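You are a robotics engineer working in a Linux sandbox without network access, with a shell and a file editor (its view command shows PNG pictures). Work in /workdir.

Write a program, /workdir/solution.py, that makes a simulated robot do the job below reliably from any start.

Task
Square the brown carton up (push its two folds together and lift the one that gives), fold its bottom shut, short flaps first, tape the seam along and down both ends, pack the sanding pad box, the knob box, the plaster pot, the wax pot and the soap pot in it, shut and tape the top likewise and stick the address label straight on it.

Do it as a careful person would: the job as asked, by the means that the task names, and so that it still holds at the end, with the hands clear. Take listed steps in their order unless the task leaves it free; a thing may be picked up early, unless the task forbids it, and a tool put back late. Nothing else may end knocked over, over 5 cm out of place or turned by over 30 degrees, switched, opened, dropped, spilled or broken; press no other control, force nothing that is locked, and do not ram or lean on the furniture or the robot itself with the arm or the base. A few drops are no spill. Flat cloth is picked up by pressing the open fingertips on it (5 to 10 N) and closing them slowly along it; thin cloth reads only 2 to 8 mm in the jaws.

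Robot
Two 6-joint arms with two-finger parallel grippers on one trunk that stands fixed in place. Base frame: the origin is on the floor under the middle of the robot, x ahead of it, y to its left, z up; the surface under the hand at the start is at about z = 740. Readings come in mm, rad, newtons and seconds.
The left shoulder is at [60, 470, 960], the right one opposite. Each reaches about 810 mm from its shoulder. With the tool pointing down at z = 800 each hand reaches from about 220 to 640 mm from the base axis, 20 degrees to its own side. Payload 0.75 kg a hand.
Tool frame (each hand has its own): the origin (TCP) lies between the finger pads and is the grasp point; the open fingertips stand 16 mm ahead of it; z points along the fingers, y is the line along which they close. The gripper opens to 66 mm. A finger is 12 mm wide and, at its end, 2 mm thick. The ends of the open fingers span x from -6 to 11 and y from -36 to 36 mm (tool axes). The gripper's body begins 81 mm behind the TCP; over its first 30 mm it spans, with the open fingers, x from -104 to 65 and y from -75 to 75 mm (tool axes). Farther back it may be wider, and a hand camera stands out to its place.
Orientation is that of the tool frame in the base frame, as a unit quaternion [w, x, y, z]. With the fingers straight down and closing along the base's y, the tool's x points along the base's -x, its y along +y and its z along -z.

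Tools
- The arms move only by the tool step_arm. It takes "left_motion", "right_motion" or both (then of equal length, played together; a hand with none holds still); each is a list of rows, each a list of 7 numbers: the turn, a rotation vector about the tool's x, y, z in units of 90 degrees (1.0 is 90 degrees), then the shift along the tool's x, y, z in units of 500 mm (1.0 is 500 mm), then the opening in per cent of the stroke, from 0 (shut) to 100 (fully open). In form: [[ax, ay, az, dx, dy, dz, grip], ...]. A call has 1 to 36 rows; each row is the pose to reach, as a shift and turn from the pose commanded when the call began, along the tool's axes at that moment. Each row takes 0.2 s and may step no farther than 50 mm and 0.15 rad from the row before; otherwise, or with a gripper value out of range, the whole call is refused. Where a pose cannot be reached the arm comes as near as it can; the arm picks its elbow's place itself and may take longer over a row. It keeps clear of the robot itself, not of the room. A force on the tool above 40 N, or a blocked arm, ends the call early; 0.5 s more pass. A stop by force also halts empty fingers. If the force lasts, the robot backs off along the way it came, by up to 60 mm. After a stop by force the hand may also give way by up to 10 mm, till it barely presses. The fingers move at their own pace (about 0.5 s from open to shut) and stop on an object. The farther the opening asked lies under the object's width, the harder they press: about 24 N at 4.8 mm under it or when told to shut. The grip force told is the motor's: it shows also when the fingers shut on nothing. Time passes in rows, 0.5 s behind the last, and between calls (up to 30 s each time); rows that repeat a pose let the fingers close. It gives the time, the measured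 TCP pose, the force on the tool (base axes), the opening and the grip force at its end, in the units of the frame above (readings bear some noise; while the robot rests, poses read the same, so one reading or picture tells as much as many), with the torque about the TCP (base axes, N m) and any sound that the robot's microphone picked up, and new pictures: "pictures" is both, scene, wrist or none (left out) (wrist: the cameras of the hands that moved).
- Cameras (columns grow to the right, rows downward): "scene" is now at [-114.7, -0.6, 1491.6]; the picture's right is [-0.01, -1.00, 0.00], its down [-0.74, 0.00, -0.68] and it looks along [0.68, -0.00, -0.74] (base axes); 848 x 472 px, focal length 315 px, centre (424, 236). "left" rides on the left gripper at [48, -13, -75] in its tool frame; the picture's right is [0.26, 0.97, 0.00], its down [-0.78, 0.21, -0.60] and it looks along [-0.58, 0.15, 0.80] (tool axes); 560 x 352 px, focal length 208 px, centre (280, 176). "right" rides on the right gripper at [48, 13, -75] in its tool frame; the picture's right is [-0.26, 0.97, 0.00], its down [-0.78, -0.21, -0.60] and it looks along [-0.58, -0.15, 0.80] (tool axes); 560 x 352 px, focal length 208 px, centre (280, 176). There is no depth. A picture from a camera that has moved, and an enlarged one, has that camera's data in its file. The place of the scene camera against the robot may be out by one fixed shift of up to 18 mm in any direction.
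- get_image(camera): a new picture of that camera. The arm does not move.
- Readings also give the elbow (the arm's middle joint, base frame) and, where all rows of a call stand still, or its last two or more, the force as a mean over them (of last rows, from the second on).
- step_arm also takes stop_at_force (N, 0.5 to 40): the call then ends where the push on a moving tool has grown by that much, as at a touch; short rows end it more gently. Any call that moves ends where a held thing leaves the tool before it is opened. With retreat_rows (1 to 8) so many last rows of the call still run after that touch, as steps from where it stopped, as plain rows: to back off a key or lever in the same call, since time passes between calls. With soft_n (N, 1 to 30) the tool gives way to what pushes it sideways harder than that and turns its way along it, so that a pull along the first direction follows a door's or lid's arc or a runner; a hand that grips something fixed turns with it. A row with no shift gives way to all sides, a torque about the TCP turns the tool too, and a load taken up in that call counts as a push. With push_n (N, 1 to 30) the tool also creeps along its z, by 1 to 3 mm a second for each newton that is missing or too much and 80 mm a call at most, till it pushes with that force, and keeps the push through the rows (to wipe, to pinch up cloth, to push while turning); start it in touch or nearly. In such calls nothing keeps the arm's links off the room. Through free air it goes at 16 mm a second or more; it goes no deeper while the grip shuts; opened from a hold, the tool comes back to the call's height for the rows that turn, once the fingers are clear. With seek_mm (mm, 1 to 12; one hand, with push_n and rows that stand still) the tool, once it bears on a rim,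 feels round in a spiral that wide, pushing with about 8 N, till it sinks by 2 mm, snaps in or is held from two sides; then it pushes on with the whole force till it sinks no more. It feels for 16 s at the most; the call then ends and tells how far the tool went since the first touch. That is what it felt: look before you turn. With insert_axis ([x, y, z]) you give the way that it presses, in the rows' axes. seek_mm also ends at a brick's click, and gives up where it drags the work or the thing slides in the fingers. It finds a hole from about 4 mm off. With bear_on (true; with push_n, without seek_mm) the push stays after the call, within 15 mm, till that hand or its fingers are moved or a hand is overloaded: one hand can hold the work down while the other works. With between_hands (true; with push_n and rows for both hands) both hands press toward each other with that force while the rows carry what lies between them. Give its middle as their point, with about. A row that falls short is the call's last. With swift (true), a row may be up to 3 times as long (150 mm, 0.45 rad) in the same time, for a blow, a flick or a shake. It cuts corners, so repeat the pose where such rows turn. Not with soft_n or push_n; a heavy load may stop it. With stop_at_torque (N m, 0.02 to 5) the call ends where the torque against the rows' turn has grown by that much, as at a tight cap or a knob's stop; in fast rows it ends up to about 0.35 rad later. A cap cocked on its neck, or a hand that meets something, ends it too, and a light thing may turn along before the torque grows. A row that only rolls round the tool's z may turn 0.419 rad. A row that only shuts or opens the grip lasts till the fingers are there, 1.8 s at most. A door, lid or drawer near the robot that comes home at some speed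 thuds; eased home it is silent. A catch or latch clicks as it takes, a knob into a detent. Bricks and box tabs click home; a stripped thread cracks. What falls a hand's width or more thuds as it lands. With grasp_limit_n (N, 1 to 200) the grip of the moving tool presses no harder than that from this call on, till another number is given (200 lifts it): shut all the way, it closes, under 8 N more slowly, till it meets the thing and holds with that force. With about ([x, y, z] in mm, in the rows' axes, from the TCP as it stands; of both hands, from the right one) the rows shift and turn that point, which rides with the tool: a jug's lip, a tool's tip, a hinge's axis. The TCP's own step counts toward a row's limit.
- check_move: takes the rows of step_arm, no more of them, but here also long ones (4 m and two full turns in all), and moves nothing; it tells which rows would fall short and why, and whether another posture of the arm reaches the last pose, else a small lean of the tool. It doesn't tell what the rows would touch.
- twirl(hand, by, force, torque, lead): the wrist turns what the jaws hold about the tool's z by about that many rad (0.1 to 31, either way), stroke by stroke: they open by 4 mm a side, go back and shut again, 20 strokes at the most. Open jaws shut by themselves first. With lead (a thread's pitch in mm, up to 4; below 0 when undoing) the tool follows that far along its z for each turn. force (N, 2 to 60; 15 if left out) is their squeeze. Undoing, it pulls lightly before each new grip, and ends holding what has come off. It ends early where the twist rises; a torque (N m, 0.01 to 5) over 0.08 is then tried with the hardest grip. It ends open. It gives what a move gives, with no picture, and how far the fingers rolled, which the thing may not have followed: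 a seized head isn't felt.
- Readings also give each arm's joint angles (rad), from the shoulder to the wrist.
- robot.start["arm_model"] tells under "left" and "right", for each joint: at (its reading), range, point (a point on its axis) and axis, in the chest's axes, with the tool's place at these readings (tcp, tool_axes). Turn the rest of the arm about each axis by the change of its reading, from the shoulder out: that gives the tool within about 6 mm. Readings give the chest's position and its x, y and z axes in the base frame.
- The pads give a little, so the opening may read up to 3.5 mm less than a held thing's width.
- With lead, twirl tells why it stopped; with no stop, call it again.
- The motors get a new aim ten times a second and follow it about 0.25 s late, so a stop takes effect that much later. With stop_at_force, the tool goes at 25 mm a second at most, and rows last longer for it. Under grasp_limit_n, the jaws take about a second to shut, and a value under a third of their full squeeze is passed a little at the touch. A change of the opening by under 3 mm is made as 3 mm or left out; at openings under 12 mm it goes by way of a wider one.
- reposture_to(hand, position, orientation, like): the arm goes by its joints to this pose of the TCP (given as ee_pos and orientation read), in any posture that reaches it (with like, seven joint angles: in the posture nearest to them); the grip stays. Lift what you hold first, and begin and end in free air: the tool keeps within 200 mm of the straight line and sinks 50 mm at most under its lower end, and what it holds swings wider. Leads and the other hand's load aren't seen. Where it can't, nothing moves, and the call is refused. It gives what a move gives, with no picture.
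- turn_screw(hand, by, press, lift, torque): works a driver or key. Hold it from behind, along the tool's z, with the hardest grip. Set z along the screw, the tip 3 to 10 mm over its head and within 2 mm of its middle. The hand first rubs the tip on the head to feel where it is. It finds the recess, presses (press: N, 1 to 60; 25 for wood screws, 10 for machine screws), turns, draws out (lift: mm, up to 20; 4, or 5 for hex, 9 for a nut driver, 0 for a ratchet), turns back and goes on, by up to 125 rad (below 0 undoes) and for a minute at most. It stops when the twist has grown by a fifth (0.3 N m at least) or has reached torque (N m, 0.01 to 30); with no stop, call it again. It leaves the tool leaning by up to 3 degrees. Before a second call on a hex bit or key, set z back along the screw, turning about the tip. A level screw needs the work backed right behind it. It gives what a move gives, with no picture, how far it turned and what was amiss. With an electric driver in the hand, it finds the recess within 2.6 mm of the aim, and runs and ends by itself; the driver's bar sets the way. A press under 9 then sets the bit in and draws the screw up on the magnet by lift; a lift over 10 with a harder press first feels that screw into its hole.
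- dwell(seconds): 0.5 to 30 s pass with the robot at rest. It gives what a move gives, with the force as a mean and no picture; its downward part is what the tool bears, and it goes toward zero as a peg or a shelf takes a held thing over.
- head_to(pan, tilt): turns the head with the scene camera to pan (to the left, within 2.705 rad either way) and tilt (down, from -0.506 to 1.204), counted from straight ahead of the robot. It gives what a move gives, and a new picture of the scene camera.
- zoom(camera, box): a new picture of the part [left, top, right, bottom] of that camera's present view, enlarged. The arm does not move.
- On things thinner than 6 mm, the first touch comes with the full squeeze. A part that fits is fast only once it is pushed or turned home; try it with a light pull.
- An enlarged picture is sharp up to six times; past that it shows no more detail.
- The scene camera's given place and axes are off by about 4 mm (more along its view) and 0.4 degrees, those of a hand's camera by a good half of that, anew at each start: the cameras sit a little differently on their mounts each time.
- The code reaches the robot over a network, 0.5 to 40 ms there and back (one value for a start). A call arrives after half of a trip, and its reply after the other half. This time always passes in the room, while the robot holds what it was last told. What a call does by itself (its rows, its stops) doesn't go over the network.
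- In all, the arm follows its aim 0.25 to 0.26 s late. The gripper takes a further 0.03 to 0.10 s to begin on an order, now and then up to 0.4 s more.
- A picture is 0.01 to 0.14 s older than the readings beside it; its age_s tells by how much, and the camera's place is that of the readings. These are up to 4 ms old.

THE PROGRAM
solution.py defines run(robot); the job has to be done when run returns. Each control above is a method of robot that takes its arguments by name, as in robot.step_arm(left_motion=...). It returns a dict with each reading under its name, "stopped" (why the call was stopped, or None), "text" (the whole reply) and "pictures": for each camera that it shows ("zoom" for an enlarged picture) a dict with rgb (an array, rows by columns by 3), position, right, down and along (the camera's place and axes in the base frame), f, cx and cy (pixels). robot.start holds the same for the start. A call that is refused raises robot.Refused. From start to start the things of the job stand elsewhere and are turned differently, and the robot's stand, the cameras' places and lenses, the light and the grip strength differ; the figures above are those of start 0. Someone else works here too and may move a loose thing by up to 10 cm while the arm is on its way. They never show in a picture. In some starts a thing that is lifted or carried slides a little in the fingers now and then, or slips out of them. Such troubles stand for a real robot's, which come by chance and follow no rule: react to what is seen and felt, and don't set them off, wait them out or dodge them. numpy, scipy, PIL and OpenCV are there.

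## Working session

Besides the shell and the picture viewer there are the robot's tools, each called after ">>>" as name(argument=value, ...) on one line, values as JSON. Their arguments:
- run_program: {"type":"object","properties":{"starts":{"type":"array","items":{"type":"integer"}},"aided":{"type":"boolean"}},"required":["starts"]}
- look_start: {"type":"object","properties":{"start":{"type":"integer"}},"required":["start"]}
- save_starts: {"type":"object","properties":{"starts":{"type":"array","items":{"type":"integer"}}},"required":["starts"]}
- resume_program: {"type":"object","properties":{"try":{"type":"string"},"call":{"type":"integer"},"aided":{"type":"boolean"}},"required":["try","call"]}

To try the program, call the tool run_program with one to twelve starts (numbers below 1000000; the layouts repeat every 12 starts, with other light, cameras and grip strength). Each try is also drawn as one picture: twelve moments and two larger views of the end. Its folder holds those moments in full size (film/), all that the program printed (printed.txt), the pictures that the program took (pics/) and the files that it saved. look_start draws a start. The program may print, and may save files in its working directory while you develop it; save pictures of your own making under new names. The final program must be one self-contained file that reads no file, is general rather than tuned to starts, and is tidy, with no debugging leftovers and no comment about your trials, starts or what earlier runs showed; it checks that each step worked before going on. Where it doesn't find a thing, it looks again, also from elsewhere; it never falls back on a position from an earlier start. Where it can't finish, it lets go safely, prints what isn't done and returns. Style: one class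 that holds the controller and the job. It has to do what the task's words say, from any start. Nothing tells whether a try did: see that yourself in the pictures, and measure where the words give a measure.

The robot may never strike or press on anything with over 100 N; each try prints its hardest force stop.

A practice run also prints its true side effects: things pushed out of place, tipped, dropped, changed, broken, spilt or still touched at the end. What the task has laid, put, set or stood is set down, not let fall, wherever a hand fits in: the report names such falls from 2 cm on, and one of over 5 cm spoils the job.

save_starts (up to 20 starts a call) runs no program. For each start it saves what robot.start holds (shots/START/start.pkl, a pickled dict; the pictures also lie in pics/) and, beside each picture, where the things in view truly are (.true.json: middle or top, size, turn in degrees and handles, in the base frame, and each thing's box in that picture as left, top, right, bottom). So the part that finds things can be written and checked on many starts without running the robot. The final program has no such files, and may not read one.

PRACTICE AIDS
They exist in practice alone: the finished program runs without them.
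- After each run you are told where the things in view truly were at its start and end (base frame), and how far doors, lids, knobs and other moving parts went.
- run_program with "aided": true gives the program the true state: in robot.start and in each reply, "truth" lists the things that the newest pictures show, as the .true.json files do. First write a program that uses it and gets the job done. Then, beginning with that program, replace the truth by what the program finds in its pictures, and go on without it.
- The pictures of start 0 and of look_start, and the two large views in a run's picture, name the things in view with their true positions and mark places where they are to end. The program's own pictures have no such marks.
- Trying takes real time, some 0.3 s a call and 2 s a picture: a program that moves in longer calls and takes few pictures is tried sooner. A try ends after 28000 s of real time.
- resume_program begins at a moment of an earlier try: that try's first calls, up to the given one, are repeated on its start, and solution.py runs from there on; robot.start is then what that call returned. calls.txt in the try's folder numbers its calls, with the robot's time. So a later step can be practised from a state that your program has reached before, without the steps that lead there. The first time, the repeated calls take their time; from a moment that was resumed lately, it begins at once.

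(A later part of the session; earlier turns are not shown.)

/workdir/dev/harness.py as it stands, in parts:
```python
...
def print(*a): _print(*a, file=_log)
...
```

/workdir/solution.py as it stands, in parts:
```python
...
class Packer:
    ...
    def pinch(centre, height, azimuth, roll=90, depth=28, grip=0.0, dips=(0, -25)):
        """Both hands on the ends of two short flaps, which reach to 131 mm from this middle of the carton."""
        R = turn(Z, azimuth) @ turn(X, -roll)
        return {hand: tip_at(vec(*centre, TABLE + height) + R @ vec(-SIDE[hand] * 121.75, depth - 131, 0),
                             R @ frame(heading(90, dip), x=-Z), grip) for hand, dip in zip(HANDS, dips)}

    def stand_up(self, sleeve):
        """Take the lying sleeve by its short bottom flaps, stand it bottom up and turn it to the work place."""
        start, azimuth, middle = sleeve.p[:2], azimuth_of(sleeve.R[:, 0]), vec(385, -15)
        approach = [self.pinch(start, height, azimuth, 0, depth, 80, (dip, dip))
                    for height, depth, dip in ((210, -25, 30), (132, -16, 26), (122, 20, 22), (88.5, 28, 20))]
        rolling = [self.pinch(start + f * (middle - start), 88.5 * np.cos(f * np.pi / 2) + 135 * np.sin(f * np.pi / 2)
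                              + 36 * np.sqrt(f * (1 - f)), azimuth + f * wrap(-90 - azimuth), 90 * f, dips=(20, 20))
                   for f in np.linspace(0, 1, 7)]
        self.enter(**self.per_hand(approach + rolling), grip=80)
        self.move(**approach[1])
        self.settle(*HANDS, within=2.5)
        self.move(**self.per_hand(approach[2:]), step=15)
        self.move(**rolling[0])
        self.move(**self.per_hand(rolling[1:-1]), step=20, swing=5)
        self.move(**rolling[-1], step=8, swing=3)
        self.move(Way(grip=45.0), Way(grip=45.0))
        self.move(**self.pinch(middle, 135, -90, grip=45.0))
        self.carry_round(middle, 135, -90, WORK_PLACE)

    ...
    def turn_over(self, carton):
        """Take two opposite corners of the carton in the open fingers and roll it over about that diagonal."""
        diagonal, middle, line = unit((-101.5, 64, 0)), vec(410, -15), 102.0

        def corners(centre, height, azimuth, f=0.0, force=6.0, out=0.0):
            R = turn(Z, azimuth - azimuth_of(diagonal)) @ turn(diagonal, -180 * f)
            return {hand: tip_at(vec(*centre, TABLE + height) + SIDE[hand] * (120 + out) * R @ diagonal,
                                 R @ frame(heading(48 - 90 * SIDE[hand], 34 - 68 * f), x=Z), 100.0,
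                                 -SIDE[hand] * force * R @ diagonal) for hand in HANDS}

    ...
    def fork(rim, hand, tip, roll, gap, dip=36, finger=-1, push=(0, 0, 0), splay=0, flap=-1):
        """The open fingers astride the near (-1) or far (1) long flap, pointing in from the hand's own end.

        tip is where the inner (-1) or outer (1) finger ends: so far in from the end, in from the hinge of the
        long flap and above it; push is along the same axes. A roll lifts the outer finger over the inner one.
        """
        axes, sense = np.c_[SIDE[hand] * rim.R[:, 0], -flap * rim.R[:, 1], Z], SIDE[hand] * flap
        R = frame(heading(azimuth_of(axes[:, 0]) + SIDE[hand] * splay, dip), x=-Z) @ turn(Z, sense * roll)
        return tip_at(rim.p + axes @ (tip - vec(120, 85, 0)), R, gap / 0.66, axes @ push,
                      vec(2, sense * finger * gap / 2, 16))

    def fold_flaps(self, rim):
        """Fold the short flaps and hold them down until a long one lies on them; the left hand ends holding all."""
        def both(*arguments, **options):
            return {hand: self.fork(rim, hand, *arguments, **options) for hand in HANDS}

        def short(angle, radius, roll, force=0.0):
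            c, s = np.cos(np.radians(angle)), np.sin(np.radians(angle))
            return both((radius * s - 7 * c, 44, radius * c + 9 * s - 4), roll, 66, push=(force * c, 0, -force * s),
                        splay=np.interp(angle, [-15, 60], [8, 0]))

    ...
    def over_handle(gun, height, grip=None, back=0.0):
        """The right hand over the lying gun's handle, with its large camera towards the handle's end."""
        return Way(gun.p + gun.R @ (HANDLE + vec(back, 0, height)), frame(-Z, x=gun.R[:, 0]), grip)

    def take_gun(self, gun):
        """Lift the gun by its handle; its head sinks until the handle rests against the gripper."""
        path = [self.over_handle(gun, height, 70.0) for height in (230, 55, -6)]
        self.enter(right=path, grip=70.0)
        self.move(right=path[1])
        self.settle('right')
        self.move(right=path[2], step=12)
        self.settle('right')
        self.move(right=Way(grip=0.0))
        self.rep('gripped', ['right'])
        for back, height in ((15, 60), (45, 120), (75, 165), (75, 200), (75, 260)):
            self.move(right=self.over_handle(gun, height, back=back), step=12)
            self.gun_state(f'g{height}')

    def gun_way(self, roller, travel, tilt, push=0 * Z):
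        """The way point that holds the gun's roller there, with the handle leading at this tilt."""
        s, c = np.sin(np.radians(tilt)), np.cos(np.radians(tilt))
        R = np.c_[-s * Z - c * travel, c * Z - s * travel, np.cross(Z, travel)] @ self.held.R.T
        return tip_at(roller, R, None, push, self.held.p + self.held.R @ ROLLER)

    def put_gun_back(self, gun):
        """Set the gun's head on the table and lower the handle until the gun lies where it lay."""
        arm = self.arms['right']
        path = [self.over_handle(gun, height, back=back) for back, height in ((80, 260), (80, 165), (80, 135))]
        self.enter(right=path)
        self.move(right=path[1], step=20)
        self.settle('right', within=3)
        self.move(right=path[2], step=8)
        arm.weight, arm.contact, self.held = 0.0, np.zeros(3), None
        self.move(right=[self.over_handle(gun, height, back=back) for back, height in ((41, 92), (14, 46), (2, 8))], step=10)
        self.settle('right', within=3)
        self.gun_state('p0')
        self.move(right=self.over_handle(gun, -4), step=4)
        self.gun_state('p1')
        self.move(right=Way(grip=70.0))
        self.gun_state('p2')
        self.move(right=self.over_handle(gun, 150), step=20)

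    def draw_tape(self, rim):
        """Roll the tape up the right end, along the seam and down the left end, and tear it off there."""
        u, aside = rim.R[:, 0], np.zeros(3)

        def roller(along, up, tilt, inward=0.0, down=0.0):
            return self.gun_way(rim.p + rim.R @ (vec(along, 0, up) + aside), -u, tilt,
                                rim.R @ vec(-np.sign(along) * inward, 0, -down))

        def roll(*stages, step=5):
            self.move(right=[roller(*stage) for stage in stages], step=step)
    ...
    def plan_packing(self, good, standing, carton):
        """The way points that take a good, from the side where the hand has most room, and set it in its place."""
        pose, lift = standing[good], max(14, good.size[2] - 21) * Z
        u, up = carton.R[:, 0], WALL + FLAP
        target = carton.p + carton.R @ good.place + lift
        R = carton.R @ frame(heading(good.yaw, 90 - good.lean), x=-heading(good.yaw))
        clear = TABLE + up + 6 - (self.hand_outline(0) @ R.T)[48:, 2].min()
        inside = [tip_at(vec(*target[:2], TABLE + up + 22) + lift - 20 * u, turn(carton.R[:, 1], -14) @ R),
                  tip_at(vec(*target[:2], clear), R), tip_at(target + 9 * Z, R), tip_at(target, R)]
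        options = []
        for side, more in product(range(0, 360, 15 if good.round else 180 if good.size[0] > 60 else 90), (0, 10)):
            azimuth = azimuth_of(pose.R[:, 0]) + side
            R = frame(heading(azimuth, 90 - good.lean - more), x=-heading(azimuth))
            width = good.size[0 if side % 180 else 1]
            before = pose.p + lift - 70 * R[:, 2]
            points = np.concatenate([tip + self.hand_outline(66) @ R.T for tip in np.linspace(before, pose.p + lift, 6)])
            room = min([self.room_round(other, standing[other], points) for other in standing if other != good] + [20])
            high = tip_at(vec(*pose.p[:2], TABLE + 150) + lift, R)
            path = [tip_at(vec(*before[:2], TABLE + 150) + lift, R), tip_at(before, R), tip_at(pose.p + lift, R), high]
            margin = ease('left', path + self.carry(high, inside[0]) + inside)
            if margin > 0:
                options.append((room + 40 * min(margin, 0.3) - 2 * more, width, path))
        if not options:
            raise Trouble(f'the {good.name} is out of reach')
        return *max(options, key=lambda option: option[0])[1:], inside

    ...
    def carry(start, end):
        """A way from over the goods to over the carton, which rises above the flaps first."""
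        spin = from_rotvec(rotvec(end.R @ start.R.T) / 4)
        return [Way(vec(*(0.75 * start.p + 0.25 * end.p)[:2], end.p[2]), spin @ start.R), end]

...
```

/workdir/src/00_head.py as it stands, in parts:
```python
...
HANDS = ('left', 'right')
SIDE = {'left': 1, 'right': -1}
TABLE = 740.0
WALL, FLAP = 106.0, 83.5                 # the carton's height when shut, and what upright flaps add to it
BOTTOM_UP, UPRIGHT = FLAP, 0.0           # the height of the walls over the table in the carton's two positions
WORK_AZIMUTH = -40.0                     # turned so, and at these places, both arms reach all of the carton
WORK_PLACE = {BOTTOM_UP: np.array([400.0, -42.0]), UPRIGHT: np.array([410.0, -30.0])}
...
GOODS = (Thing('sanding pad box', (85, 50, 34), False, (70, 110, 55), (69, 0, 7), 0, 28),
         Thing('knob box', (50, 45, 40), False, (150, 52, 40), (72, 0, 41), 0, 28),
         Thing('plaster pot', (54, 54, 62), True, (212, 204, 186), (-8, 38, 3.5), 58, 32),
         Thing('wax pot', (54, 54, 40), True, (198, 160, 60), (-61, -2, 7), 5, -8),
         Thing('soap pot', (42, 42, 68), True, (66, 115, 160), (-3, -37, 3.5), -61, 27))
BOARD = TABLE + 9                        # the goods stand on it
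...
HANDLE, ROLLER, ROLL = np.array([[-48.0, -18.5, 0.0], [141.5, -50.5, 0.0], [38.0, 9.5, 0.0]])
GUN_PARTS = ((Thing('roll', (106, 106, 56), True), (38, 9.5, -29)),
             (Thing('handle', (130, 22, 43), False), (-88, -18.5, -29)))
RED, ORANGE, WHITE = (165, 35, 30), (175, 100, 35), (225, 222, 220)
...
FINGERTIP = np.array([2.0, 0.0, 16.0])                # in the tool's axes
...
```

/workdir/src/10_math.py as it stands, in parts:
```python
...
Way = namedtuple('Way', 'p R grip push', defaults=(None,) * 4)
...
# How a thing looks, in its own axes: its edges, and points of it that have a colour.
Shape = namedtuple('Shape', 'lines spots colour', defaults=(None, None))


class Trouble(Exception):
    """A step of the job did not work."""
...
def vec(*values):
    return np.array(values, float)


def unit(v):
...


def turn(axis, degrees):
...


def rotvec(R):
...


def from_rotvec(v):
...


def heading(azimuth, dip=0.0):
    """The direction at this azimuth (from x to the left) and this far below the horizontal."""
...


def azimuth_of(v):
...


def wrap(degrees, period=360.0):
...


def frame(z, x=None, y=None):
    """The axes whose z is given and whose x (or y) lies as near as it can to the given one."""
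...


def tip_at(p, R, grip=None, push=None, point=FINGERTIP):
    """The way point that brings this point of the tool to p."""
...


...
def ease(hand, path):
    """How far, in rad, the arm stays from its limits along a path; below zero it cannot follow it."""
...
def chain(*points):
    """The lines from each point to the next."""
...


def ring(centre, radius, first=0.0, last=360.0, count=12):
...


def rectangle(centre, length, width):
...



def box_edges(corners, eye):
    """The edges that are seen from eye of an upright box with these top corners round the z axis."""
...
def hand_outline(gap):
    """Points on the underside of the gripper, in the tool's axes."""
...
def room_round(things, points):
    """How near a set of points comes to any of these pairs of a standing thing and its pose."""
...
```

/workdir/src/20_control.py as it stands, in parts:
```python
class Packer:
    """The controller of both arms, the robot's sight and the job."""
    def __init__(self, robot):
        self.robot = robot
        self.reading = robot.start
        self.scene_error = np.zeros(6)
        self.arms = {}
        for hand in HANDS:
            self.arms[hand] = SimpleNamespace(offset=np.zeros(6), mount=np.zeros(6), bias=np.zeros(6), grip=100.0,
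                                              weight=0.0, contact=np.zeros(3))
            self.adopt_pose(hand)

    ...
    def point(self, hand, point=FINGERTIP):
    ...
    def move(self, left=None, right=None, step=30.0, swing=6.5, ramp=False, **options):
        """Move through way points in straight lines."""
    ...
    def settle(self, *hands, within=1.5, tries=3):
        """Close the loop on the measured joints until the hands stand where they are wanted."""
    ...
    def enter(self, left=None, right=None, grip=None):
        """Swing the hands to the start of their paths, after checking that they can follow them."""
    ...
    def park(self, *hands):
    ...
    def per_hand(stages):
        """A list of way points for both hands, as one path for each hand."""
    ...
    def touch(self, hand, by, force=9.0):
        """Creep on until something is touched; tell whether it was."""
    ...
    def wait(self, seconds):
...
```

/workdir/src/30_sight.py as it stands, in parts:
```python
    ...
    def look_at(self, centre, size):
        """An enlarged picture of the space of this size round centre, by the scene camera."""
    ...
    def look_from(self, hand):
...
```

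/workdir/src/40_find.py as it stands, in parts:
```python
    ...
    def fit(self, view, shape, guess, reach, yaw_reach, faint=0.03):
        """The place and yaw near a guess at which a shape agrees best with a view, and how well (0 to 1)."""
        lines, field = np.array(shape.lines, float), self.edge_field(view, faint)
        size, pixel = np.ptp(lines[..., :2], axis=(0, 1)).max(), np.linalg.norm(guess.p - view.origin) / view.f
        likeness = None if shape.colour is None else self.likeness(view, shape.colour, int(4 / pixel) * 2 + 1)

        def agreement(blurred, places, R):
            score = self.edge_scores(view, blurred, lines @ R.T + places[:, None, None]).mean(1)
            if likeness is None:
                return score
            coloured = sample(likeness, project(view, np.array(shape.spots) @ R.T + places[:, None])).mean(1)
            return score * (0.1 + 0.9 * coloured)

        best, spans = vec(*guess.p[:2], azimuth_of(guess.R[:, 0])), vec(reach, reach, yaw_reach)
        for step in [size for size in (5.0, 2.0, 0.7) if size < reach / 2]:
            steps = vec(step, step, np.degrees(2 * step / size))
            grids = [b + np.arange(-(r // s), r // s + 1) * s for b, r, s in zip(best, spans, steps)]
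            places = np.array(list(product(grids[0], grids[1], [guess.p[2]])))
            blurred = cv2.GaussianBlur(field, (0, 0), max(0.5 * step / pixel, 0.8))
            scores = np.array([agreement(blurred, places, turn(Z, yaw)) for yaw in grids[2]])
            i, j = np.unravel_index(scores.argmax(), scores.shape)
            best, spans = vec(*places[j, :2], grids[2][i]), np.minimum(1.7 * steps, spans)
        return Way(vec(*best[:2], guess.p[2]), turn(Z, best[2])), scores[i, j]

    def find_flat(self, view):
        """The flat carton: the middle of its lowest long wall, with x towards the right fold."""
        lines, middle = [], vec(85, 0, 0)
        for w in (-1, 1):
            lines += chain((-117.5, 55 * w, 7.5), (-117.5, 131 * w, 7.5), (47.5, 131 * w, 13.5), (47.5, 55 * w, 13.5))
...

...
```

```bash
cd /workdir; python - <<'E'
p='src/00_head.py'; s=open(p).read()
i=s.index("WALL, FLAP ="); j=s.index("WORK_AZIMUTH =")
s=s[:i]+'''WALL, FLAP, CARD = 103.5, 85.5, 3.5      # the carton's height, and what upright or shut flaps add to it
BOTTOM_UP, UPRIGHT = 83.0, 0.0           # how much higher the carton stands on its flaps, and on its bottom
'''+s[j:]
open(p,'w').write(s)
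p='src/10_math.py'; s=open(p).read(); s=s.replace("\n\n\n\n\ndef","\n\n\ndef").replace("\n\n\n\ndef","\n\n\ndef"); open(p,'w').write(s.rstrip()+'\n\n\n')
p='src/20_control.py'; s=open(p).read()
s=s.replace('''        self.arms = {}
''','''        self.carton = None   # where the carton was last seen or put
        self.gun = None      # where the gun belongs, while it is in the hand
        self.arms = {}
''')
open(p,'w').write(s)

p='src/40_find.py'; s=open(p).read()
i=s.index('    def find_flat')
s=s[:i]+'''    def found(self, view, shape, guess, reach, yaw_reach, least, faint=0.03):
        """The pose of a shape near a guess, or None where it agrees less than the least."""
        pose, score = self.fit(view, shape, guess, reach, yaw_reach, faint)
        return pose if score > least else None

    def search(self, name, centre, size, find, hand=None):
        """Find a thing in a space with the scene camera; failing that, look from above with a free hand."""
        pose = find(self.look_at(centre, size))
        if pose is None and hand:
            self.enter(**{hand: [Way(vec(min(centre[0], 480) - 130, centre[1], TABLE + 340), frame(-Z, x=-X))]})
            pose = find(self.look_from(hand))
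            self.park(hand)
        if pose is None:
            raise Trouble(f'the {name} is not seen')
        return pose

    def find_flat(self, view):
        """The flat carton: the middle of its lowest long wall, with x towards the right fold."""
        lines, middle = [], vec(85, 0, 0)
        for w in (-1, 1):
            lines += chain((-117.5, 55 * w, 7.5), (-117.5, 131 * w, 7.5), (47.5, 131 * w, 13.5), (47.5, 55 * w, 13.5))
            lines += chain((52.5, 55 * w, 13.5), (52.5, 135 * w, 13.5), (287.5, 135 * w, 13.5), (287.5, 55 * w, 13.5))
        pose = self.found(view, Shape(lines - middle), Way(vec(440, 0, TABLE), turn(Z, -90)), 150, 35, 0.4)
        return pose and Way(pose.p - pose.R @ middle, pose.R)

    def see_flat(self):
        return self.search('flat carton', vec(450, 0, TABLE), (480, 640, 0), self.find_flat, 'left')

    def see_sleeve(self):
        """The opened carton on its long wall: the place under its middle, and the angle of its short walls."""
        def shape(angle):
            lean, top = 85 * np.cos(np.radians(angle)) * X, (170 * np.sin(np.radians(angle)) + 5) * Z
            lines = chain(vec(-118, -135, 2) - lean, vec(118, -135, 2) - lean)
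            lines += [(vec(x, -131, 8) - lean, vec(x, -131, -6) + top + lean) for x in (-122, 122)]
            lines += [(vec(x, -50, 0) + top + lean, vec(x, 50, 0) + top + lean) for x in (-123.5, 123.5)]
            return Shape(lines + chain(*rectangle(top + lean, 236, 270)))

        def find(view):
            fits = [(*self.fit(view, shape(angle), self.carton, 90, 20), angle) for angle in range(62, 100, 4)]
            pose, score, angle = max(fits, key=lambda fit: fit[1])
            return (pose, angle) if score > 0.33 else None

        self.carton, angle = self.search('opened carton', self.carton.p + 90 * Z, (400, 480, 180), find, 'left')
        return angle

    def see_carton(self, height, hand='right', reach=110):
        """The standing carton, whose top edges are at this height."""
        def find(view):
            lines = box_edges(rectangle(height * Z, 247, 177), (view.origin - self.carton.p) @ self.carton.R)
            return self.found(view, Shape(lines), self.carton, reach, reach / 4, 0.3)

        self.carton = self.search('carton', self.carton.p + height / 2 * Z, (290 + reach, 290 + reach, height), find, hand)
        return self.carton

    @staticmethod
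    def shape_of(good, eye=None):
        """A good's top; with the camera's place in the good's axes, also what it sees of the sides."""
        length, width, height = good.size
        top = height * Z
        corners = ring(top, length / 2) if good.round else rectangle(top, length, width)
        lines = chain(*corners)
        if eye is not None and good.round:
            foot = ring(0 * Z, length / 2, azimuth_of(eye) - 88, azimuth_of(eye) + 88, 1)
            lines += 2 * [(point, point + top) for point in foot]
        elif eye is not None:
            lines = box_edges(corners, eye)
        return Shape(lines, [top + f * (corner - top) for corner in corners for f in (0.5, 0.8)], good.colour)

    def fit_good(self, view, good, guess, reach, yaw_reach=10):
        shape = self.shape_of(good, (view.origin - guess.p) @ guess.R)
        return self.fit(view, shape, guess, reach, 0 if good.round else yaw_reach, 0.02)

    def find_good(self, view, good):
        """Where a good stands, or None."""
        guess = Way(vec(500, 390, BOARD), np.eye(3))
        if good.round:
            pose, score = self.fit_good(view, good, self.fit_good(view, good, guess, 240)[0], 6)
        else:
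            rough, _ = self.fit(view, self.shape_of(good), guess, 240, 90)
            pose, score = max((self.fit_good(view, good, Way(rough.p, rough.R @ turn(Z, yaw)), 45) for yaw in (0, 90)),
                              key=lambda fit: fit[1])
        return pose if score > (0.45 if good.round else 0.2) else None

    def see_goods(self, goods):
        """Where those of these goods stand that are seen; the first has to be."""
        def find(view):
            poses = {good: self.find_good(view, good) for good in goods}
            return poses[goods[0]] and {good: pose for good, pose in poses.items() if pose}

        return self.search(goods[0].name, vec(500, 390, BOARD + 30), (500, 440, 80), find, 'left')

    def find_gun(self, view, guess=Way(vec(440, -300, TABLE + 29), np.eye(3)), reach=160):
        """The lying tape gun, or None."""
        top = ROLL + 25 * Z
        lines = chain(*ring(top, 53)) + chain(*ring(top, 36.5))
        lines += 3 * chain((-25, -8, -12), (-148, -8, -12)) + 3 * chain((-25, -27.5, 11), (-148, -27.5, 11))
        spots = ring(top, 26, count=6) + [vec(x, -18.5, 10) for x in range(-140, -40, 15)]
        return self.found(view, Shape(lines, spots, RED), guess, reach, reach / 4, 0.25)

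    def see_gun(self):
        return self.search('tape gun', vec(440, -320, TABLE + 30), (480, 360, 60), self.find_gun, 'right')

    def find_label(self, view, guess, reach):
        """The address label, with x along it towards the top of its print, or None."""
        corners = rectangle(0 * Z, 114, 76)
        shape = Shape(chain(*corners), [0.9 * corner for corner in corners], WHITE)
        return self.found(view, shape, guess, reach, 40, 0.35, 0.06)

    def see_label(self, guess, reach):
        size = (130 + 2 * reach, 100 + 2 * reach, 0)
        return self.search('label', guess.p, size, lambda view: self.find_label(view, guess, reach), 'right')
'''
s=s.replace("for step in [size for size in (5.0, 2.0, 0.7) if size < reach / 2]:","for step in [step for step in (5.0, 2.0, 0.7) if step < reach / 2]:")
open(p,'w').write(s)
E
cat > src/50_square.py <<'E'

    # ---------------------------------------------------------------- squaring up

    @staticmethod
    def poke(flat, hand, along, height, lean=15, grip=100.0, push=0 * Z):
        """The outer fingertip so far from the flat carton's left fold, with the hand leaning outwards."""
        side, u = SIDE[hand], flat.R[:, 0]
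        R = frame(heading(azimuth_of(u) + 90 - 90 * side, 90 - lean), y=-u)
        return tip_at(flat.p + flat.R @ vec(along - 120, -36, height), R, grip, push, vec(2, 0.33 * side * grip, 16))

    def room_to_square(self, flat, goods, gun):
        """How near the hands and the folds come to other things when the carton is opened where it lies."""
        ways = [self.poke(flat, *stage) for stage in (('left', -9, 4), ('left', 14, 0, 30), ('right', 419, 8))]
        hands = np.concatenate([way.p + hand_outline(66) @ way.R.T for way in ways])
        folds = flat.p + np.array(list(product((-120, 291), range(-135, 136, 15), [0]))) @ flat.R.T
        return min(room_round(goods + gun, hands), room_round(goods, folds) - 25, room_round(gun, folds) + 4)

    def slide_flat(self, flat, goal):
        """Press two fingertips on the flat carton and draw it over the table."""
        def tips(f, height, force=0.0):
            R = turn(Z, f * azimuth_of(flat.R.T @ goal.R[:, 0])) @ flat.R
            return {hand: tip_at(flat.p + f * (goal.p - flat.p) + R @ vec(along, 0, height),
                                 R @ frame(heading(90, 80), x=-Y), 0.0, -force * Z)
                    for hand, along in zip(HANDS, (-85, 240))}

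        self.enter(**self.per_hand([tips(0, 130), tips(0, 8), tips(1, 8)]), grip=0.0)
        self.move(**tips(0, 25))
        self.settle(*HANDS, within=3)
        self.move(**self.per_hand([tips(0, 7.5), tips(0, 7.5, 6)]), step=6)
        self.move(**tips(1, 7.5, 6), step=8)
        self.move(**self.per_hand([tips(1, 15), tips(1, 130)]))
        self.park()

    def make_room(self):
        """Slide the flat carton to where the hands fit beside both folds."""
        goods, gun = list(self.see_goods(GOODS).items()), self.see_gun()
        gun = [(part, Way(gun.p + gun.R @ place, gun.R)) for part, place in GUN_PARTS]
        places = [Way(vec(x, y, TABLE), turn(Z, yaw))
                  for x, y, yaw in product(range(420, 460, 8), range(20, 140, 4), range(-99, -83, 3))]
        goal = max(places, key=lambda place: min(self.room_to_square(place, goods, gun), 20)
                   - 0.1 * abs(place.p[0] - 436) - 0.4 * abs(azimuth_of(place.R[:, 0]) + 90))
        enough = min(self.room_to_square(goal, goods, gun) - 5, 8)
        for _ in range(3):
            flat = self.see_flat()
            near = np.linalg.norm(flat.p - goal.p) < 12 and abs(azimuth_of(flat.R.T @ goal.R[:, 0])) < 3
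            if near and self.room_to_square(flat, goods, gun) > enough:
                return flat
            self.slide_flat(flat, goal)
        return self.see_flat()

    def open_flat(self, flat):
        """Push the folds together, lift the right one, and bend the walls over until they stay square."""
        u, table = flat.R[:, 0], dict.fromkeys(HANDS, 0.0)

        def poke(hand, along, height, *arguments, **options):
            return self.poke(flat, hand, along, height + table[hand], *arguments, **options)

        def opened(angle, force, lean=43, grip=0.0):
            c, s = np.cos(np.radians(angle)), np.sin(np.radians(angle))
            slid = np.clip(175 - (62 * c / s if 170 * s > 62 else 170 * c), 2, 75)
            return dict(left=poke('left', slid - 2 * s, 4 - min(angle / 3, 5), lean, grip, force * u),
                        right=poke('right', slid + 240 + 170 * c, 3 + 170 * s,
                                   push=-force * unit((240 + 170 * c) * u + 170 * s * Z)))

        paths = {hand: [poke(hand, along, height) for height in (130, 14)] for hand, along in zip(HANDS, (-9, 419))}
        self.enter(**paths, grip=100.0)
        self.move(**paths)
        self.settle(*HANDS)
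        for hand in HANDS:
            if not self.touch(hand, -30 * Z):
                raise Trouble('the table is not felt beside the carton')
            table[hand] = self.point(hand, vec(2, 33 * SIDE[hand], 16))[2] - TABLE
        self.move(poke('left', -9, 4), poke('right', 419, 8.5))
        self.settle(*HANDS, within=0.8)
        self.move(poke('left', 0, 3.5), poke('right', 410, 8.5), step=3)
        for force in (4, 10):
            self.move(Way(push=force * u), Way(push=-force * u))
        for stage in ((7, 10, 15, 100), (12, 10, 22, 100), (20, 8, 30, 100), (28, 6, 38, 100), (35, 4, 43, 100)):
            self.move(**opened(*stage), step=8)
        self.move(**opened(35, 4), ramp=True)
        for stage in ((50, 2), (70, 1), (90, 0), (100, 0)):
            self.move(**opened(*stage), step=8)
        self.move(right=Way(push=-4 * Z))
        self.move(Way(self.arms['left'].way.p - 25 * u + 8 * Z), opened(110, 0)['right']._replace(push=-4 * Z), step=6)
        self.shift(left=-30 * u + 120 * Z)
        self.shift(left=-60 * u + 60 * Z)
        self.move(right=[opened(angle, 0)['right']._replace(push=-4 * Z) for angle in (120, 130, 136)], step=8)
        self.wait(25)
        self.move(right=[opened(angle, 0)['right'] for angle in (125, 110, 95, 80)], step=10)
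        self.shift(right=90 * u + 80 * Z)
        self.park()
        self.carton = Way(flat.p + 90 * u, flat.R)

    def square_up(self):
        self.open_flat(self.make_room())
        if self.see_sleeve() < 74:
            raise Trouble('the carton does not stay square')
E
cat > src/55_fold.py <<'E'

    # ---------------------------------------------------------------- turning the carton over

    @staticmethod
    def pinch(centre, height, azimuth, roll=90, depth=28, grip=0.0, dips=(0, -25)):
        """Both hands on the ends of two short flaps, which reach to 131 mm from this middle of the carton."""
        R = turn(Z, azimuth) @ turn(X, -roll)
        return {hand: tip_at(vec(*centre, TABLE + height) + R @ vec(-SIDE[hand] * 121.75, depth - 131, 0),
                             R @ frame(heading(90, dip), x=-Z), grip) for hand, dip in zip(HANDS, dips)}

    def stand_up(self):
        """Take the lying sleeve by its short bottom flaps, stand it bottom up and turn it to the work place."""
        start, azimuth, middle = self.carton.p[:2], azimuth_of(self.carton.R[:, 0]), vec(385, -15)
        approach = [self.pinch(start, height, azimuth, 0, depth, 80, (dip, dip))
                    for height, depth, dip in ((210, -25, 30), (132, -16, 26), (122, 20, 22), (88.5, 28, 20))]
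        rolling = [self.pinch(start + f * (middle - start), 88.5 * np.cos(f * np.pi / 2) + 135 * np.sin(f * np.pi / 2)
                              + 36 * np.sqrt(f * (1 - f)), azimuth + f * wrap(-90 - azimuth), 90 * f, dips=(20, 20))
                   for f in np.linspace(0, 1, 7)]
        self.enter(**self.per_hand(approach + rolling), grip=80)
        self.move(**approach[1])
        self.settle(*HANDS, within=2.5)
        self.move(**self.per_hand(approach[2:]), step=15)
        self.move(**rolling[0])
        self.move(**self.per_hand(rolling[1:-1]), step=20, swing=5)
        self.move(**rolling[-1], step=8, swing=3)
        self.move(Way(grip=45.0), Way(grip=45.0))
        self.move(**self.pinch(middle, 135, -90, grip=45.0))
        self.carton = Way(vec(*middle, TABLE), turn(Z, -90))
        self.carry_round(BOTTOM_UP)
        self.see_carton(BOTTOM_UP + WALL + FLAP)

    def carry_round(self, base):
        """Shut the fingers on the upright short flaps and set the carton down at its work place."""
        start, azimuth, goal, height = self.carton.p[:2], azimuth_of(self.carton.R[:, 0]), WORK_PLACE[base], base + 52.5
        path = [self.pinch(start + f * (goal - start), height + up, azimuth + f * (WORK_AZIMUTH - azimuth))
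                for f, up in ((0, 0), (0, 12), (0.25, 12), (0.5, 12), (0.75, 12), (1, 12), (1, -1))]
        self.move(**path[0])
        self.move(**self.per_hand(path[1:-1]), step=20, swing=5)
        self.carton = Way(vec(*goal, TABLE), turn(Z, WORK_AZIMUTH))
        self.move(**path[-1], step=5)
        self.move(Way(grip=60.0), Way(grip=60.0))
        self.move(**self.pinch(goal, height, WORK_AZIMUTH, depth=-50, grip=60.0), step=20)
        self.park()

    def put_in_place(self, base):
        """Look at the open carton, and carry it to its work place unless it stands there."""
        for _ in range(3):
            carton = self.see_carton(base + WALL + FLAP)
            place, azimuth = carton.p[:2], azimuth_of(carton.R[:, 0])
            if np.linalg.norm(place - WORK_PLACE[base]) < 16 and abs(azimuth - WORK_AZIMUTH) < 6:
                return carton
            above = [self.pinch(place, base + 52.5, azimuth, depth=depth, grip=100.0) for depth in (-50, -18, 28)]
            self.enter(**self.per_hand(above), grip=100.0)
            self.move(**above[1])
            self.settle(*HANDS, within=2.5)
            self.move(**above[2], step=15)
            self.carry_round(base)
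        raise Trouble('the carton does not come to its work place')

    def turn_over(self):
        """Take two opposite corners of the carton in the open fingers and roll it over about that diagonal."""
        diagonal, middle, line, low, high = unit((-101.5, 64, 0)), vec(410, -15), 102.0, 82, 106

        def corners(centre, height, azimuth, f=0.0, force=6.0, out=0.0):
            R = turn(Z, azimuth - azimuth_of(diagonal)) @ turn(diagonal, -180 * f)
            return {hand: tip_at(vec(*centre, TABLE + height) + SIDE[hand] * (120 + out) * R @ diagonal,
                                 R @ frame(heading(48 - 90 * SIDE[hand], 34 - 68 * f), x=Z), 100.0,
                                 -SIDE[hand] * force * R @ diagonal) for hand in HANDS}

        carton = self.see_carton(BOTTOM_UP + WALL + CARD)
        start, azimuth = carton.p[:2], azimuth_of(carton.R @ diagonal)
        approach = [corners(start, height, azimuth, 0, 0, out) for height, out in ((290, 62), (high, 50), (high, 12))]
        rolling = [corners(start, high + 25, azimuth)]
        rolling += [corners(middle, np.interp(f, [0, 0.2, 0.6, 1], [175, 218, 218, 115]), line, f)
                    for f in np.linspace(0, 1, 13)]
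        leave = [corners(middle, height, line, 1, force, out) for height, force, out in (
            (low + 1, 6, 0), (low + 2, 0, 0), (low + 5, 0, 45), (200, 0, 65), (290, 0, 40))]
        self.enter(**self.per_hand(approach + rolling + leave), grip=100.0)
        self.move(**self.per_hand(approach[:2]))
        self.move(**approach[2], step=15)
        self.settle(*HANDS, within=2.5)
        self.move(**self.per_hand([corners(start, high, azimuth, 0, force) for force in (0, 3, 6)]), step=4)
        self.move(**self.per_hand(rolling), step=14)
        self.carton = Way(vec(*middle, TABLE), turn(Z, line + azimuth_of(diagonal)))
        self.move(**leave[0], step=6)
        self.move(**self.per_hand(leave[1:3]), step=12)
        self.move(**self.per_hand(leave[3:]))
        self.park()
        self.see_carton(UPRIGHT + WALL + FLAP)

    # ---------------------------------------------------------------- folding the flaps

    @staticmethod
    def fork(rim, hand, tip, roll, gap, dip=36, finger=-1, push=(0, 0, 0), splay=0, flap=-1):
        """The open fingers astride the near (-1) or far (1) long flap, pointing in from the hand's own end.

        tip is where the inner (-1) or outer (1) finger ends: so far in from the end, in from the hinge of the
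        long flap and above it; push is along the same axes. A roll lifts the outer finger over the inner one.
        """
        axes, sense = np.c_[SIDE[hand] * rim.R[:, 0], -flap * rim.R[:, 1], Z], SIDE[hand] * flap
        R = frame(heading(azimuth_of(axes[:, 0]) + SIDE[hand] * splay, dip), x=-Z) @ turn(Z, sense * roll)
        return tip_at(rim.p + axes @ (tip - vec(120, 85, 0)), R, gap / 0.66, axes @ push,
                      vec(2, sense * finger * gap / 2, 16))

    def fold_flaps(self, rim):
        """Fold the short flaps and hold them down until a long one lies on them; the left hand ends holding all."""
        def both(*arguments, **options):
            return {hand: self.fork(rim, hand, *arguments, **options) for hand in HANDS}

        def short(angle, radius, roll, force=0.0):
            c, s = np.cos(np.radians(angle)), np.sin(np.radians(angle))
            return both((radius * s - 7 * c, 44, radius * c + 9 * s - 4), roll, 66, push=(force * c, 0, -force * s),
                        splay=np.interp(angle, [-15, 60], [8, 0]))

        def far_long(angle, roll, force, radius=64):
            c, s = np.cos(np.radians(angle)), np.sin(np.radians(angle))
            return self.fork(rim, 'left', (65, radius * s - 4 * c, radius * c + 6 * s), roll, 66, 42, 1,
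                             (0, force * c, -force * s), flap=1)

        shorts = [short(-8, 135, 5), short(-15, 50, 10), short(0, 48, 10), short(30, 45, 15, 2), short(60, 40, 20, 4),
                  short(85, 36, 25, 6), both((31, 44, -3), 30, 66, push=(0, 0, -14))]
        near_long = [self.fork(rim, 'right', (31, 44, -3), roll, gap, push=(0, 0, -14))
                     for roll, gap in ((50, 66), (65, 66), (80, 66), (92, 66), (92, 50))]
        leave = [self.fork(rim, 'left', tip, roll, 66)
                 for tip, roll in (((31, 50, 8), 25), ((-25, 56, 40), 20), ((-30, 75, 120), 0))]
        self.enter(**self.per_hand(shorts), grip=100.0)
        self.move(**shorts[1])
        self.settle(*HANDS, within=2.5)
        self.move(**self.per_hand(shorts[2:]), step=10)
        self.move(right=near_long, swing=4, ramp=True)
        self.move(left=leave[:2], step=12)
        self.move(left=[leave[2], far_long(-10, -20, 0, radius=120), far_long(-18, -20, 0)])
        self.move(left=[far_long(0, -25, 0), far_long(20, -25, 1), far_long(45, -25, 3), far_long(60, -20, 4)], step=10)
        self.move(left=far_long(60, 0, 6), swing=4)
        self.move(right=[self.fork(rim, 'right', tip, 92, 62, splay=splay)
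                         for tip, splay in (((29, 46, 3), 0), ((-18, 46, 28), 3), ((-40, 10, 50), 15))], step=12)
        self.move(left=self.fork(rim, 'left', (60, 85, 3), 0, 56, 42, 0, (0, 0, -12)), step=8, ramp=True)
        self.shift(right=vec(-20, -110, 60))
        self.park('right')
E
cat > src/60_tape.py <<'E'

    # ---------------------------------------------------------------- taping

    @staticmethod
    def over_handle(gun, height, grip=None, back=0.0):
        """The right hand over the lying gun's handle, with its large camera towards the handle's end."""
        return Way(gun.p + gun.R @ (HANDLE + vec(back, 0, height)), frame(-Z, x=gun.R[:, 0]), grip)

    def take_gun(self):
        """Lift the gun by its handle; its head sinks until the handle rests against the gripper."""
        arm = self.arms['right']
        for _ in range(3):
            gun = self.see_gun()
            self.enter(right=[self.over_handle(gun, height) for height in (230, -6)], grip=70.0)
            self.move(right=self.over_handle(gun, 70))
            self.settle('right')
            seen = self.find_gun(self.look_from('right'), gun, 14)
            if seen and np.linalg.norm(seen.p - gun.p) < 10:
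                self.move(right=self.over_handle(gun, -6), step=12)
                self.settle('right')
                self.move(right=Way(grip=0.0))
                if 17 < self.width('right') < 27:
                    break
                self.move(right=Way(grip=70.0))
            self.move(right=self.over_handle(gun, 230))
            self.park('right')
        else:
            raise Trouble('the tape gun could not be gripped')
        self.gun = gun
        self.move(right=[self.over_handle(gun, height, back=back)
                         for back, height in ((15, 60), (45, 120), (75, 165), (75, 260))], step=12)
        arm.contact, arm.weight, arm.bias = GUN_IN_HAND.p + GUN_IN_HAND.R @ ROLLER, 4.0, np.zeros(6)

    @staticmethod
    def gun_way(roller, travel, tilt, push=0 * Z):
        """The way point that holds the gun's roller there, with the handle leading at this tilt."""
        s, c = np.sin(np.radians(tilt)), np.cos(np.radians(tilt))
        R = np.c_[-s * Z - c * travel, c * Z - s * travel, np.cross(Z, travel)] @ GUN_IN_HAND.R.T
        return tip_at(roller, R, None, push, GUN_IN_HAND.p + GUN_IN_HAND.R @ ROLLER)

    def put_gun_back(self):
        """Set the gun's head on the table and lower the handle until the gun lies where it lay."""
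        arm, gun = self.arms['right'], self.gun
        path = [self.over_handle(gun, height, back=back) for back, height in ((75, 260), (75, 165), (75, 135))]
        self.enter(right=path)
        self.move(right=path[1], step=20)
        self.settle('right', within=3)
        self.move(right=path[2], step=8)
        arm.weight, arm.contact = 0.0, np.zeros(3)
        self.move(right=[self.over_handle(gun, height, back=back) for back, height in ((36, 92), (9, 46), (-3, 8))],
                  step=10)
        self.settle('right', within=3)
        self.move(right=self.over_handle(gun, -4, back=-5), step=4)
        self.move(right=Way(grip=70.0))
        self.gun = None
        self.move(right=self.over_handle(gun, 200), step=25)
        self.park('right')

    def draw_tape(self, rim):
        """Roll the tape up the right end, along the seam and down the left end, and tear it off there."""
        u, aside = rim.R[:, 0], np.zeros(3)

        def roller(along, up, tilt, inward=0.0, down=0.0):
            return self.gun_way(rim.p + rim.R @ (vec(along, 0, up) + aside), -u, tilt,
                                rim.R @ vec(-np.sign(along) * inward, 0, -down))

        def roll(*stages, step=5, steer=Y):
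            self.move(right=[roller(*stage) for stage in stages], step=step)
            along, up = stages[-1][:2]
            reached = (self.point('right', self.arms['right'].contact) - rim.p) @ rim.R
            aside[:] = np.clip(aside - 0.7 * steer * (reached - vec(along, 0, up)), -22, 22)

        def steady(along, across, up, azimuth, force=0.0):
            return tip_at(rim.p + rim.R @ vec(along, across, up), frame(heading(azimuth, 45), x=-Z), 0.0, -force * Z)

        self.enter(right=[roller(190, 30, 85), roller(150, -58, 85)])
        self.move(right=[roller(175, -20, 85), roller(150, -58, 85)], step=15)
        self.settle('right')
        roll((135.5, -58, 85), (135.5, -58, 85, 4), step=4)
        roll((135.5, -8, 85, 4))
        roll((135.5, 0, 85, 3.5), (132, 8.5, 84, 2.5, 4), (123.5, 12, 80, 0, 6), step=4)
        roll((114, 12, 55, 0, 8), (90, 12, 55, 0, 8), step=4)
        roll((54, 12, 55, 0, 8))
        self.move(left=[self.fork(rim, 'left', (42, 85, 18), 0, 56, 42, 0),
                        self.fork(rim, 'left', (20, 100, 40), 0, 0, 42, 0),
                        steady(-60, 90, 40, -80), steady(-10, 66, 25, -90)], step=15)
        self.move(left=steady(-10, 62, 0, -90, 10), step=6)
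        roll((-30, 12, 55, 0, 8), step=8)
        roll((-105, 12, 48, 0, 8), step=8)
        roll((-123.5, 12, 44, 0, 8), (-133, 9, 40, 0, 6), (-136, 2, 40, 0, 3), (-137, -6, 40, 0, 1), step=4)
        aside[1:] += -6, -12
        roll((-135.5, -9, 40, 5), steer=Y + Z)
        for up in (-22, -40, -58):
            roll((-135.5, up, 40, 5), step=4, steer=Y + Z)
        roll((-135.5, -58, 58, 3))
        self.move(right=[roller(-175, -45, 65), roller(-215, 25, 80)], step=10)
        self.move(left=steady(-10, 90, 40, -90), right=roller(-200, 65, 85))
        self.shift(left=vec(-20, 150, 60))
        self.park('left')
        self.move(right=roller(150, 65, 85))

    def seal(self, base):
        """Fold the upper flaps shut and tape them."""
        carton = self.put_in_place(base)
        self.fold_flaps(Way(carton.p + (base + WALL - 0.5) * Z, carton.R))
        carton = self.see_carton(base + WALL + CARD, None, 30)
        self.take_gun()
        self.draw_tape(Way(carton.p + (base + WALL + 2) * Z, carton.R))
        self.put_gun_back()
        self.see_carton(base + WALL + CARD)
E
cat > src/70_pack.py <<'E'

    # ---------------------------------------------------------------- packing

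    @staticmethod
    def carry(start, end):
        """A way from over the goods to over the carton, which rises above the flaps first."""
        spin = from_rotvec(rotvec(end.R @ start.R.T) / 4)
        return [Way(vec(*(0.75 * start.p + 0.25 * end.p)[:2], end.p[2]), spin @ start.R), end]

    def plan_packing(self, good, standing, carton):
        """The way points that take a good, from the side where the hand has most room, and set it in its place."""
        pose, lift, up = standing[good], max(14, good.size[2] - 21) * Z, TABLE + WALL + FLAP
        others = [(other, standing[other]) for other in standing if other != good]
        target = carton.p + carton.R @ good.place + lift
        R = carton.R @ frame(heading(good.yaw, 90 - good.lean), x=-heading(good.yaw))
        clear = up + 6 - ((hand_outline(0) - FINGERTIP) @ R.T)[48:, 2].min()
        inside = [tip_at(vec(*target[:2], up + 22) + lift - 20 * carton.R[:, 0], turn(carton.R[:, 1], -14) @ R),
                  tip_at(vec(*target[:2], clear), R), tip_at(target + 9 * Z, R), tip_at(target, R)]
        options, sides = [], range(0, 360, 15 if good.round else 180 if good.size[0] > 60 else 90)
        for side, more in product(sides, (0, 8) if good.round else (0, -8, -14)):
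            azimuth = azimuth_of(pose.R[:, 0]) + side
            R = frame(heading(azimuth, 90 - good.lean - more), x=-heading(azimuth))
            grasp = tip_at(pose.p + lift, R)
            before = Way(grasp.p - 70 * R[:, 2], R)
            room = room_round(others, np.concatenate([p + hand_outline(66) @ R.T for p in np.linspace(before.p, grasp.p, 6)]))
            path = [Way(before.p + 80 * Z, R), before, grasp, Way(grasp.p + 120 * Z, R)]
            margin = ease('left', path + self.carry(path[3], inside[0]) + inside)
            if margin > 0:
                width = good.size[0 if side % 180 else 1]
                options.append((min(room, 20) + 40 * min(margin, 0.3) - 1.5 * abs(more), width, more, path))
        if not options:
            raise Trouble(f'the {good.name} is out of reach')
        _, width, more, path = max(options, key=lambda option: option[0])
        sunk = good.size[0] / 2 * np.sin(np.radians(abs(more))) * Z
        return width, path, inside[:2] + [Way(way.p + sunk / 2, way.R) for way in inside[2:]]

    def pack(self, good):
        """Take a good from where it stands and set it down in the carton."""
        carton = self.put_in_place(UPRIGHT)
        standing = self.see_goods(GOODS[GOODS.index(good):])
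        width, (above, before, grasp, high), inside = self.plan_packing(good, standing, carton)
        self.enter(left=[above], grip=100.0)
        self.move(left=before)
        self.settle('left')
        views = self.look_from('left'), self.look_at(standing[good].p + 30 * Z, (160, 160, 80))
        if max(self.fit_good(view, good, standing[good], 5, 3)[1] for view in views) < 0.25:
            raise Trouble(f'the {good.name} is no longer where it was seen')
        self.move(left=grasp, step=15)
        self.settle('left')
        self.move(left=Way(grip=0.0))
        if not -5 < self.width('left') - width < 3:
            raise Trouble(f'the {good.name} is not between the fingers')
        self.move(left=[high] + self.carry(high, inside[0]))
        self.move(left=inside[1], step=20)
        self.settle('left')
        self.move(left=inside[2], step=15)
        self.settle('left')
        self.move(left=inside[3], step=3)
        self.move(left=Way(grip=min(100.0, (width + 9) / 0.66)))
        self.move(left=inside[1], step=15)
        self.move(left=inside[0])
        self.park('left')

    # ---------------------------------------------------------------- labelling

    @staticmethod
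    def label_hold(label, shift, grip, back=0.0, dip=12, tilt=0):
        """The right hand on the corner of a label's free end, coming in from the side."""
        along = heading(75, dip)
        return tip_at(label.p + label.R @ (vec(-47, -22, 0) + shift - back * along),
                      label.R @ turn(Y, -tilt) @ frame(along, y=-Z), grip)

    def take_label(self):
        """Pinch the end of the label that stands out from the feeder, and draw it off."""
        label = self.see_label(Way(vec(420, -470, TABLE + 75), np.eye(3)), 200)
        path = [self.label_hold(label, 110 * Z, 50.0, 60), self.label_hold(label, 0, 50.0, 45), self.label_hold(label, 0, 50.0)]
        self.enter(right=path, grip=50.0)
        self.move(right=path[1])
        self.settle('right')
        if not self.find_label(self.look_at(label.p, (200, 200, 0)), label, 5):
            raise Trouble('the label is no longer where it was seen')
        self.move(right=path[2], step=10)
        self.settle('right')
        self.move(right=Way(grip=0.0))
        self.move(right=[self.label_hold(label, shift, 0.0)
                         for shift in ((-10, 0, 5), (-30, 0, 15), (-50, 0, 40), (-60, 0, 100))], step=6)
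        self.shift(right=90 * Z)

    def stick_label(self):
        """Lay the label on the near long flap, along the seam, and press it on all over."""
        carton = self.see_carton(UPRIGHT + WALL + CARD)
        place = Way(carton.p + carton.R @ vec(0, -42, WALL + 2), carton.R)

        def hold(up, grip=0.0, back=0.0, dip=10, tilt=0):
            return self.label_hold(Way(place.p, place.R @ turn(Z, 2)), (1, 7, up), grip, back, dip, tilt)

        def press(along, across, up=0.0, force=0.0):
            return tip_at(place.p + place.R @ vec(along, across, up), place.R @ frame(heading(-25, 55), y=heading(-25)),
                          0.0, -force * Z)

        def dab(along, across):
            return [press(along, across, 9), press(along, across), *2 * [press(along, across, 0, 4)], press(along, across, 9)]

        self.take_label()
        self.enter(right=[hold(120, dip=4, tilt=10), hold(8)])
        self.move(right=hold(40, dip=4, tilt=10))
        self.settle('right')
        self.move(right=[hold(18, dip=6, tilt=6), hold(8)], step=4)
        self.settle('right')
        self.enter(left=[press(0, 22, 110), press(48, 22)], grip=0.0)
        self.move(left=press(0, 22, 12))
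        self.settle('left')
        self.move(left=dab(0, 22) + dab(24, 22) + dab(44, 22) + dab(44, 0) + dab(24, 0) + dab(5, 5)[:-1], step=10)
        self.move(right=hold(13, 20.0), ramp=True, step=2)
        self.move(right=hold(13, 20.0, 45), step=5)
        self.move(right=hold(120, 20.0, 60))
        self.park('right')
        self.move(left=press(5, 5, 9))
        for row, across in enumerate((30, 10, -10, -30)):
            self.move(left=[way for along in np.linspace(48, -48, 7) * (-1) ** row for way in dab(along, across)], step=18)
        self.shift(left=110 * Z)
        self.park('left')
        label = self.see_label(place, 30)
        if abs(azimuth_of(self.see_carton(UPRIGHT + WALL + CARD).R.T @ label.R[:, 0])) > 8:
            print('The label is not straight.')

    # ---------------------------------------------------------------- the job

    def withdraw(self):
        """Ease off, set down what is held, and take both hands out of the way."""

    def attempt(self, name, step, *arguments):
        """Do a step, up to three times; tell whether it worked."""
        for _ in range(1):
            try:
                step(*arguments)
                return True
            except (Trouble, self.robot.Refused) as trouble:
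                print(f'Trying to {name}: {trouble}.')
                self.withdraw()
        return False

    def work(self):
        """Do the job step by step, and tell what is not done."""
        steps = [('calibrate the cameras', self.calibrate), ('square the carton up', self.square_up),
                 ('stand the carton bottom up', self.stand_up), ('shut and tape the bottom', self.seal, BOTTOM_UP),
                 ('turn the carton over', self.turn_over), *((f'pack the {good.name}', self.pack, good) for good in GOODS),
                 ('shut and tape the top', self.seal, UPRIGHT), ('stick the label on', self.stick_label)]
        for done, step in enumerate(steps):
            if not self.attempt(*step):
                print('Not done:', ', '.join(name for name, *_ in steps[done:]))
                return
E
cat > src/90_run.py <<'E'


def run(robot):
    Packer(robot).work()
E
python - <<'E'
p='/workdir/src/10_math.py'; s=open(p).read()
s=s.replace('''Shape = namedtuple('Shape', 'lines spots colour', defaults=(None, None))
''','''Shape = namedtuple('Shape', 'lines spots colour', defaults=(None, None))
# The pose of the lifted tape gun in the tool's axes.
GUN_IN_HAND = Way(np.array([46.8, -18.0, 30.8]), np.array([[0.6756, 0, 0.7373], [0, -1, 0], [0.7373, 0, -0.6756]]))
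''')
open(p,'w').write(s)
E
grep -n "YS\|Y_" runs/054_start6/log.txt runs/052_start6/log.txt | head; head -3 runs/052_start6/log.txt; python - <<'E'
import sys; sys.path.insert(0,'/workdir/dev'); from off import *
R=turn(Z,-35); p=vec(391.5,-50.8,928)-42*R[:,1]
print([ease('left',[tip_at(p,R@frame(heading(-25,55),y=heading(-25)*s))]*2) for s in (1,-1)])
E
```

```text
1
[177] 0 | r tip[ 382.6 -511.4 823.2] e[ 0.5 0.1 -1.2] 0.2d F[ 4. -3. -6.] w32.6
      {'name': 'address label', 'centre': [439.0, -445.0, 815.0], 'size': [76.0, 114.0, 0.0], 'yaw': -90.0, 'tilt': 0, 'foot_top_z': [814.0, 816.0]}
[np.float64(0.5679300446984308), np.float64(0.5682659090425024)]
```

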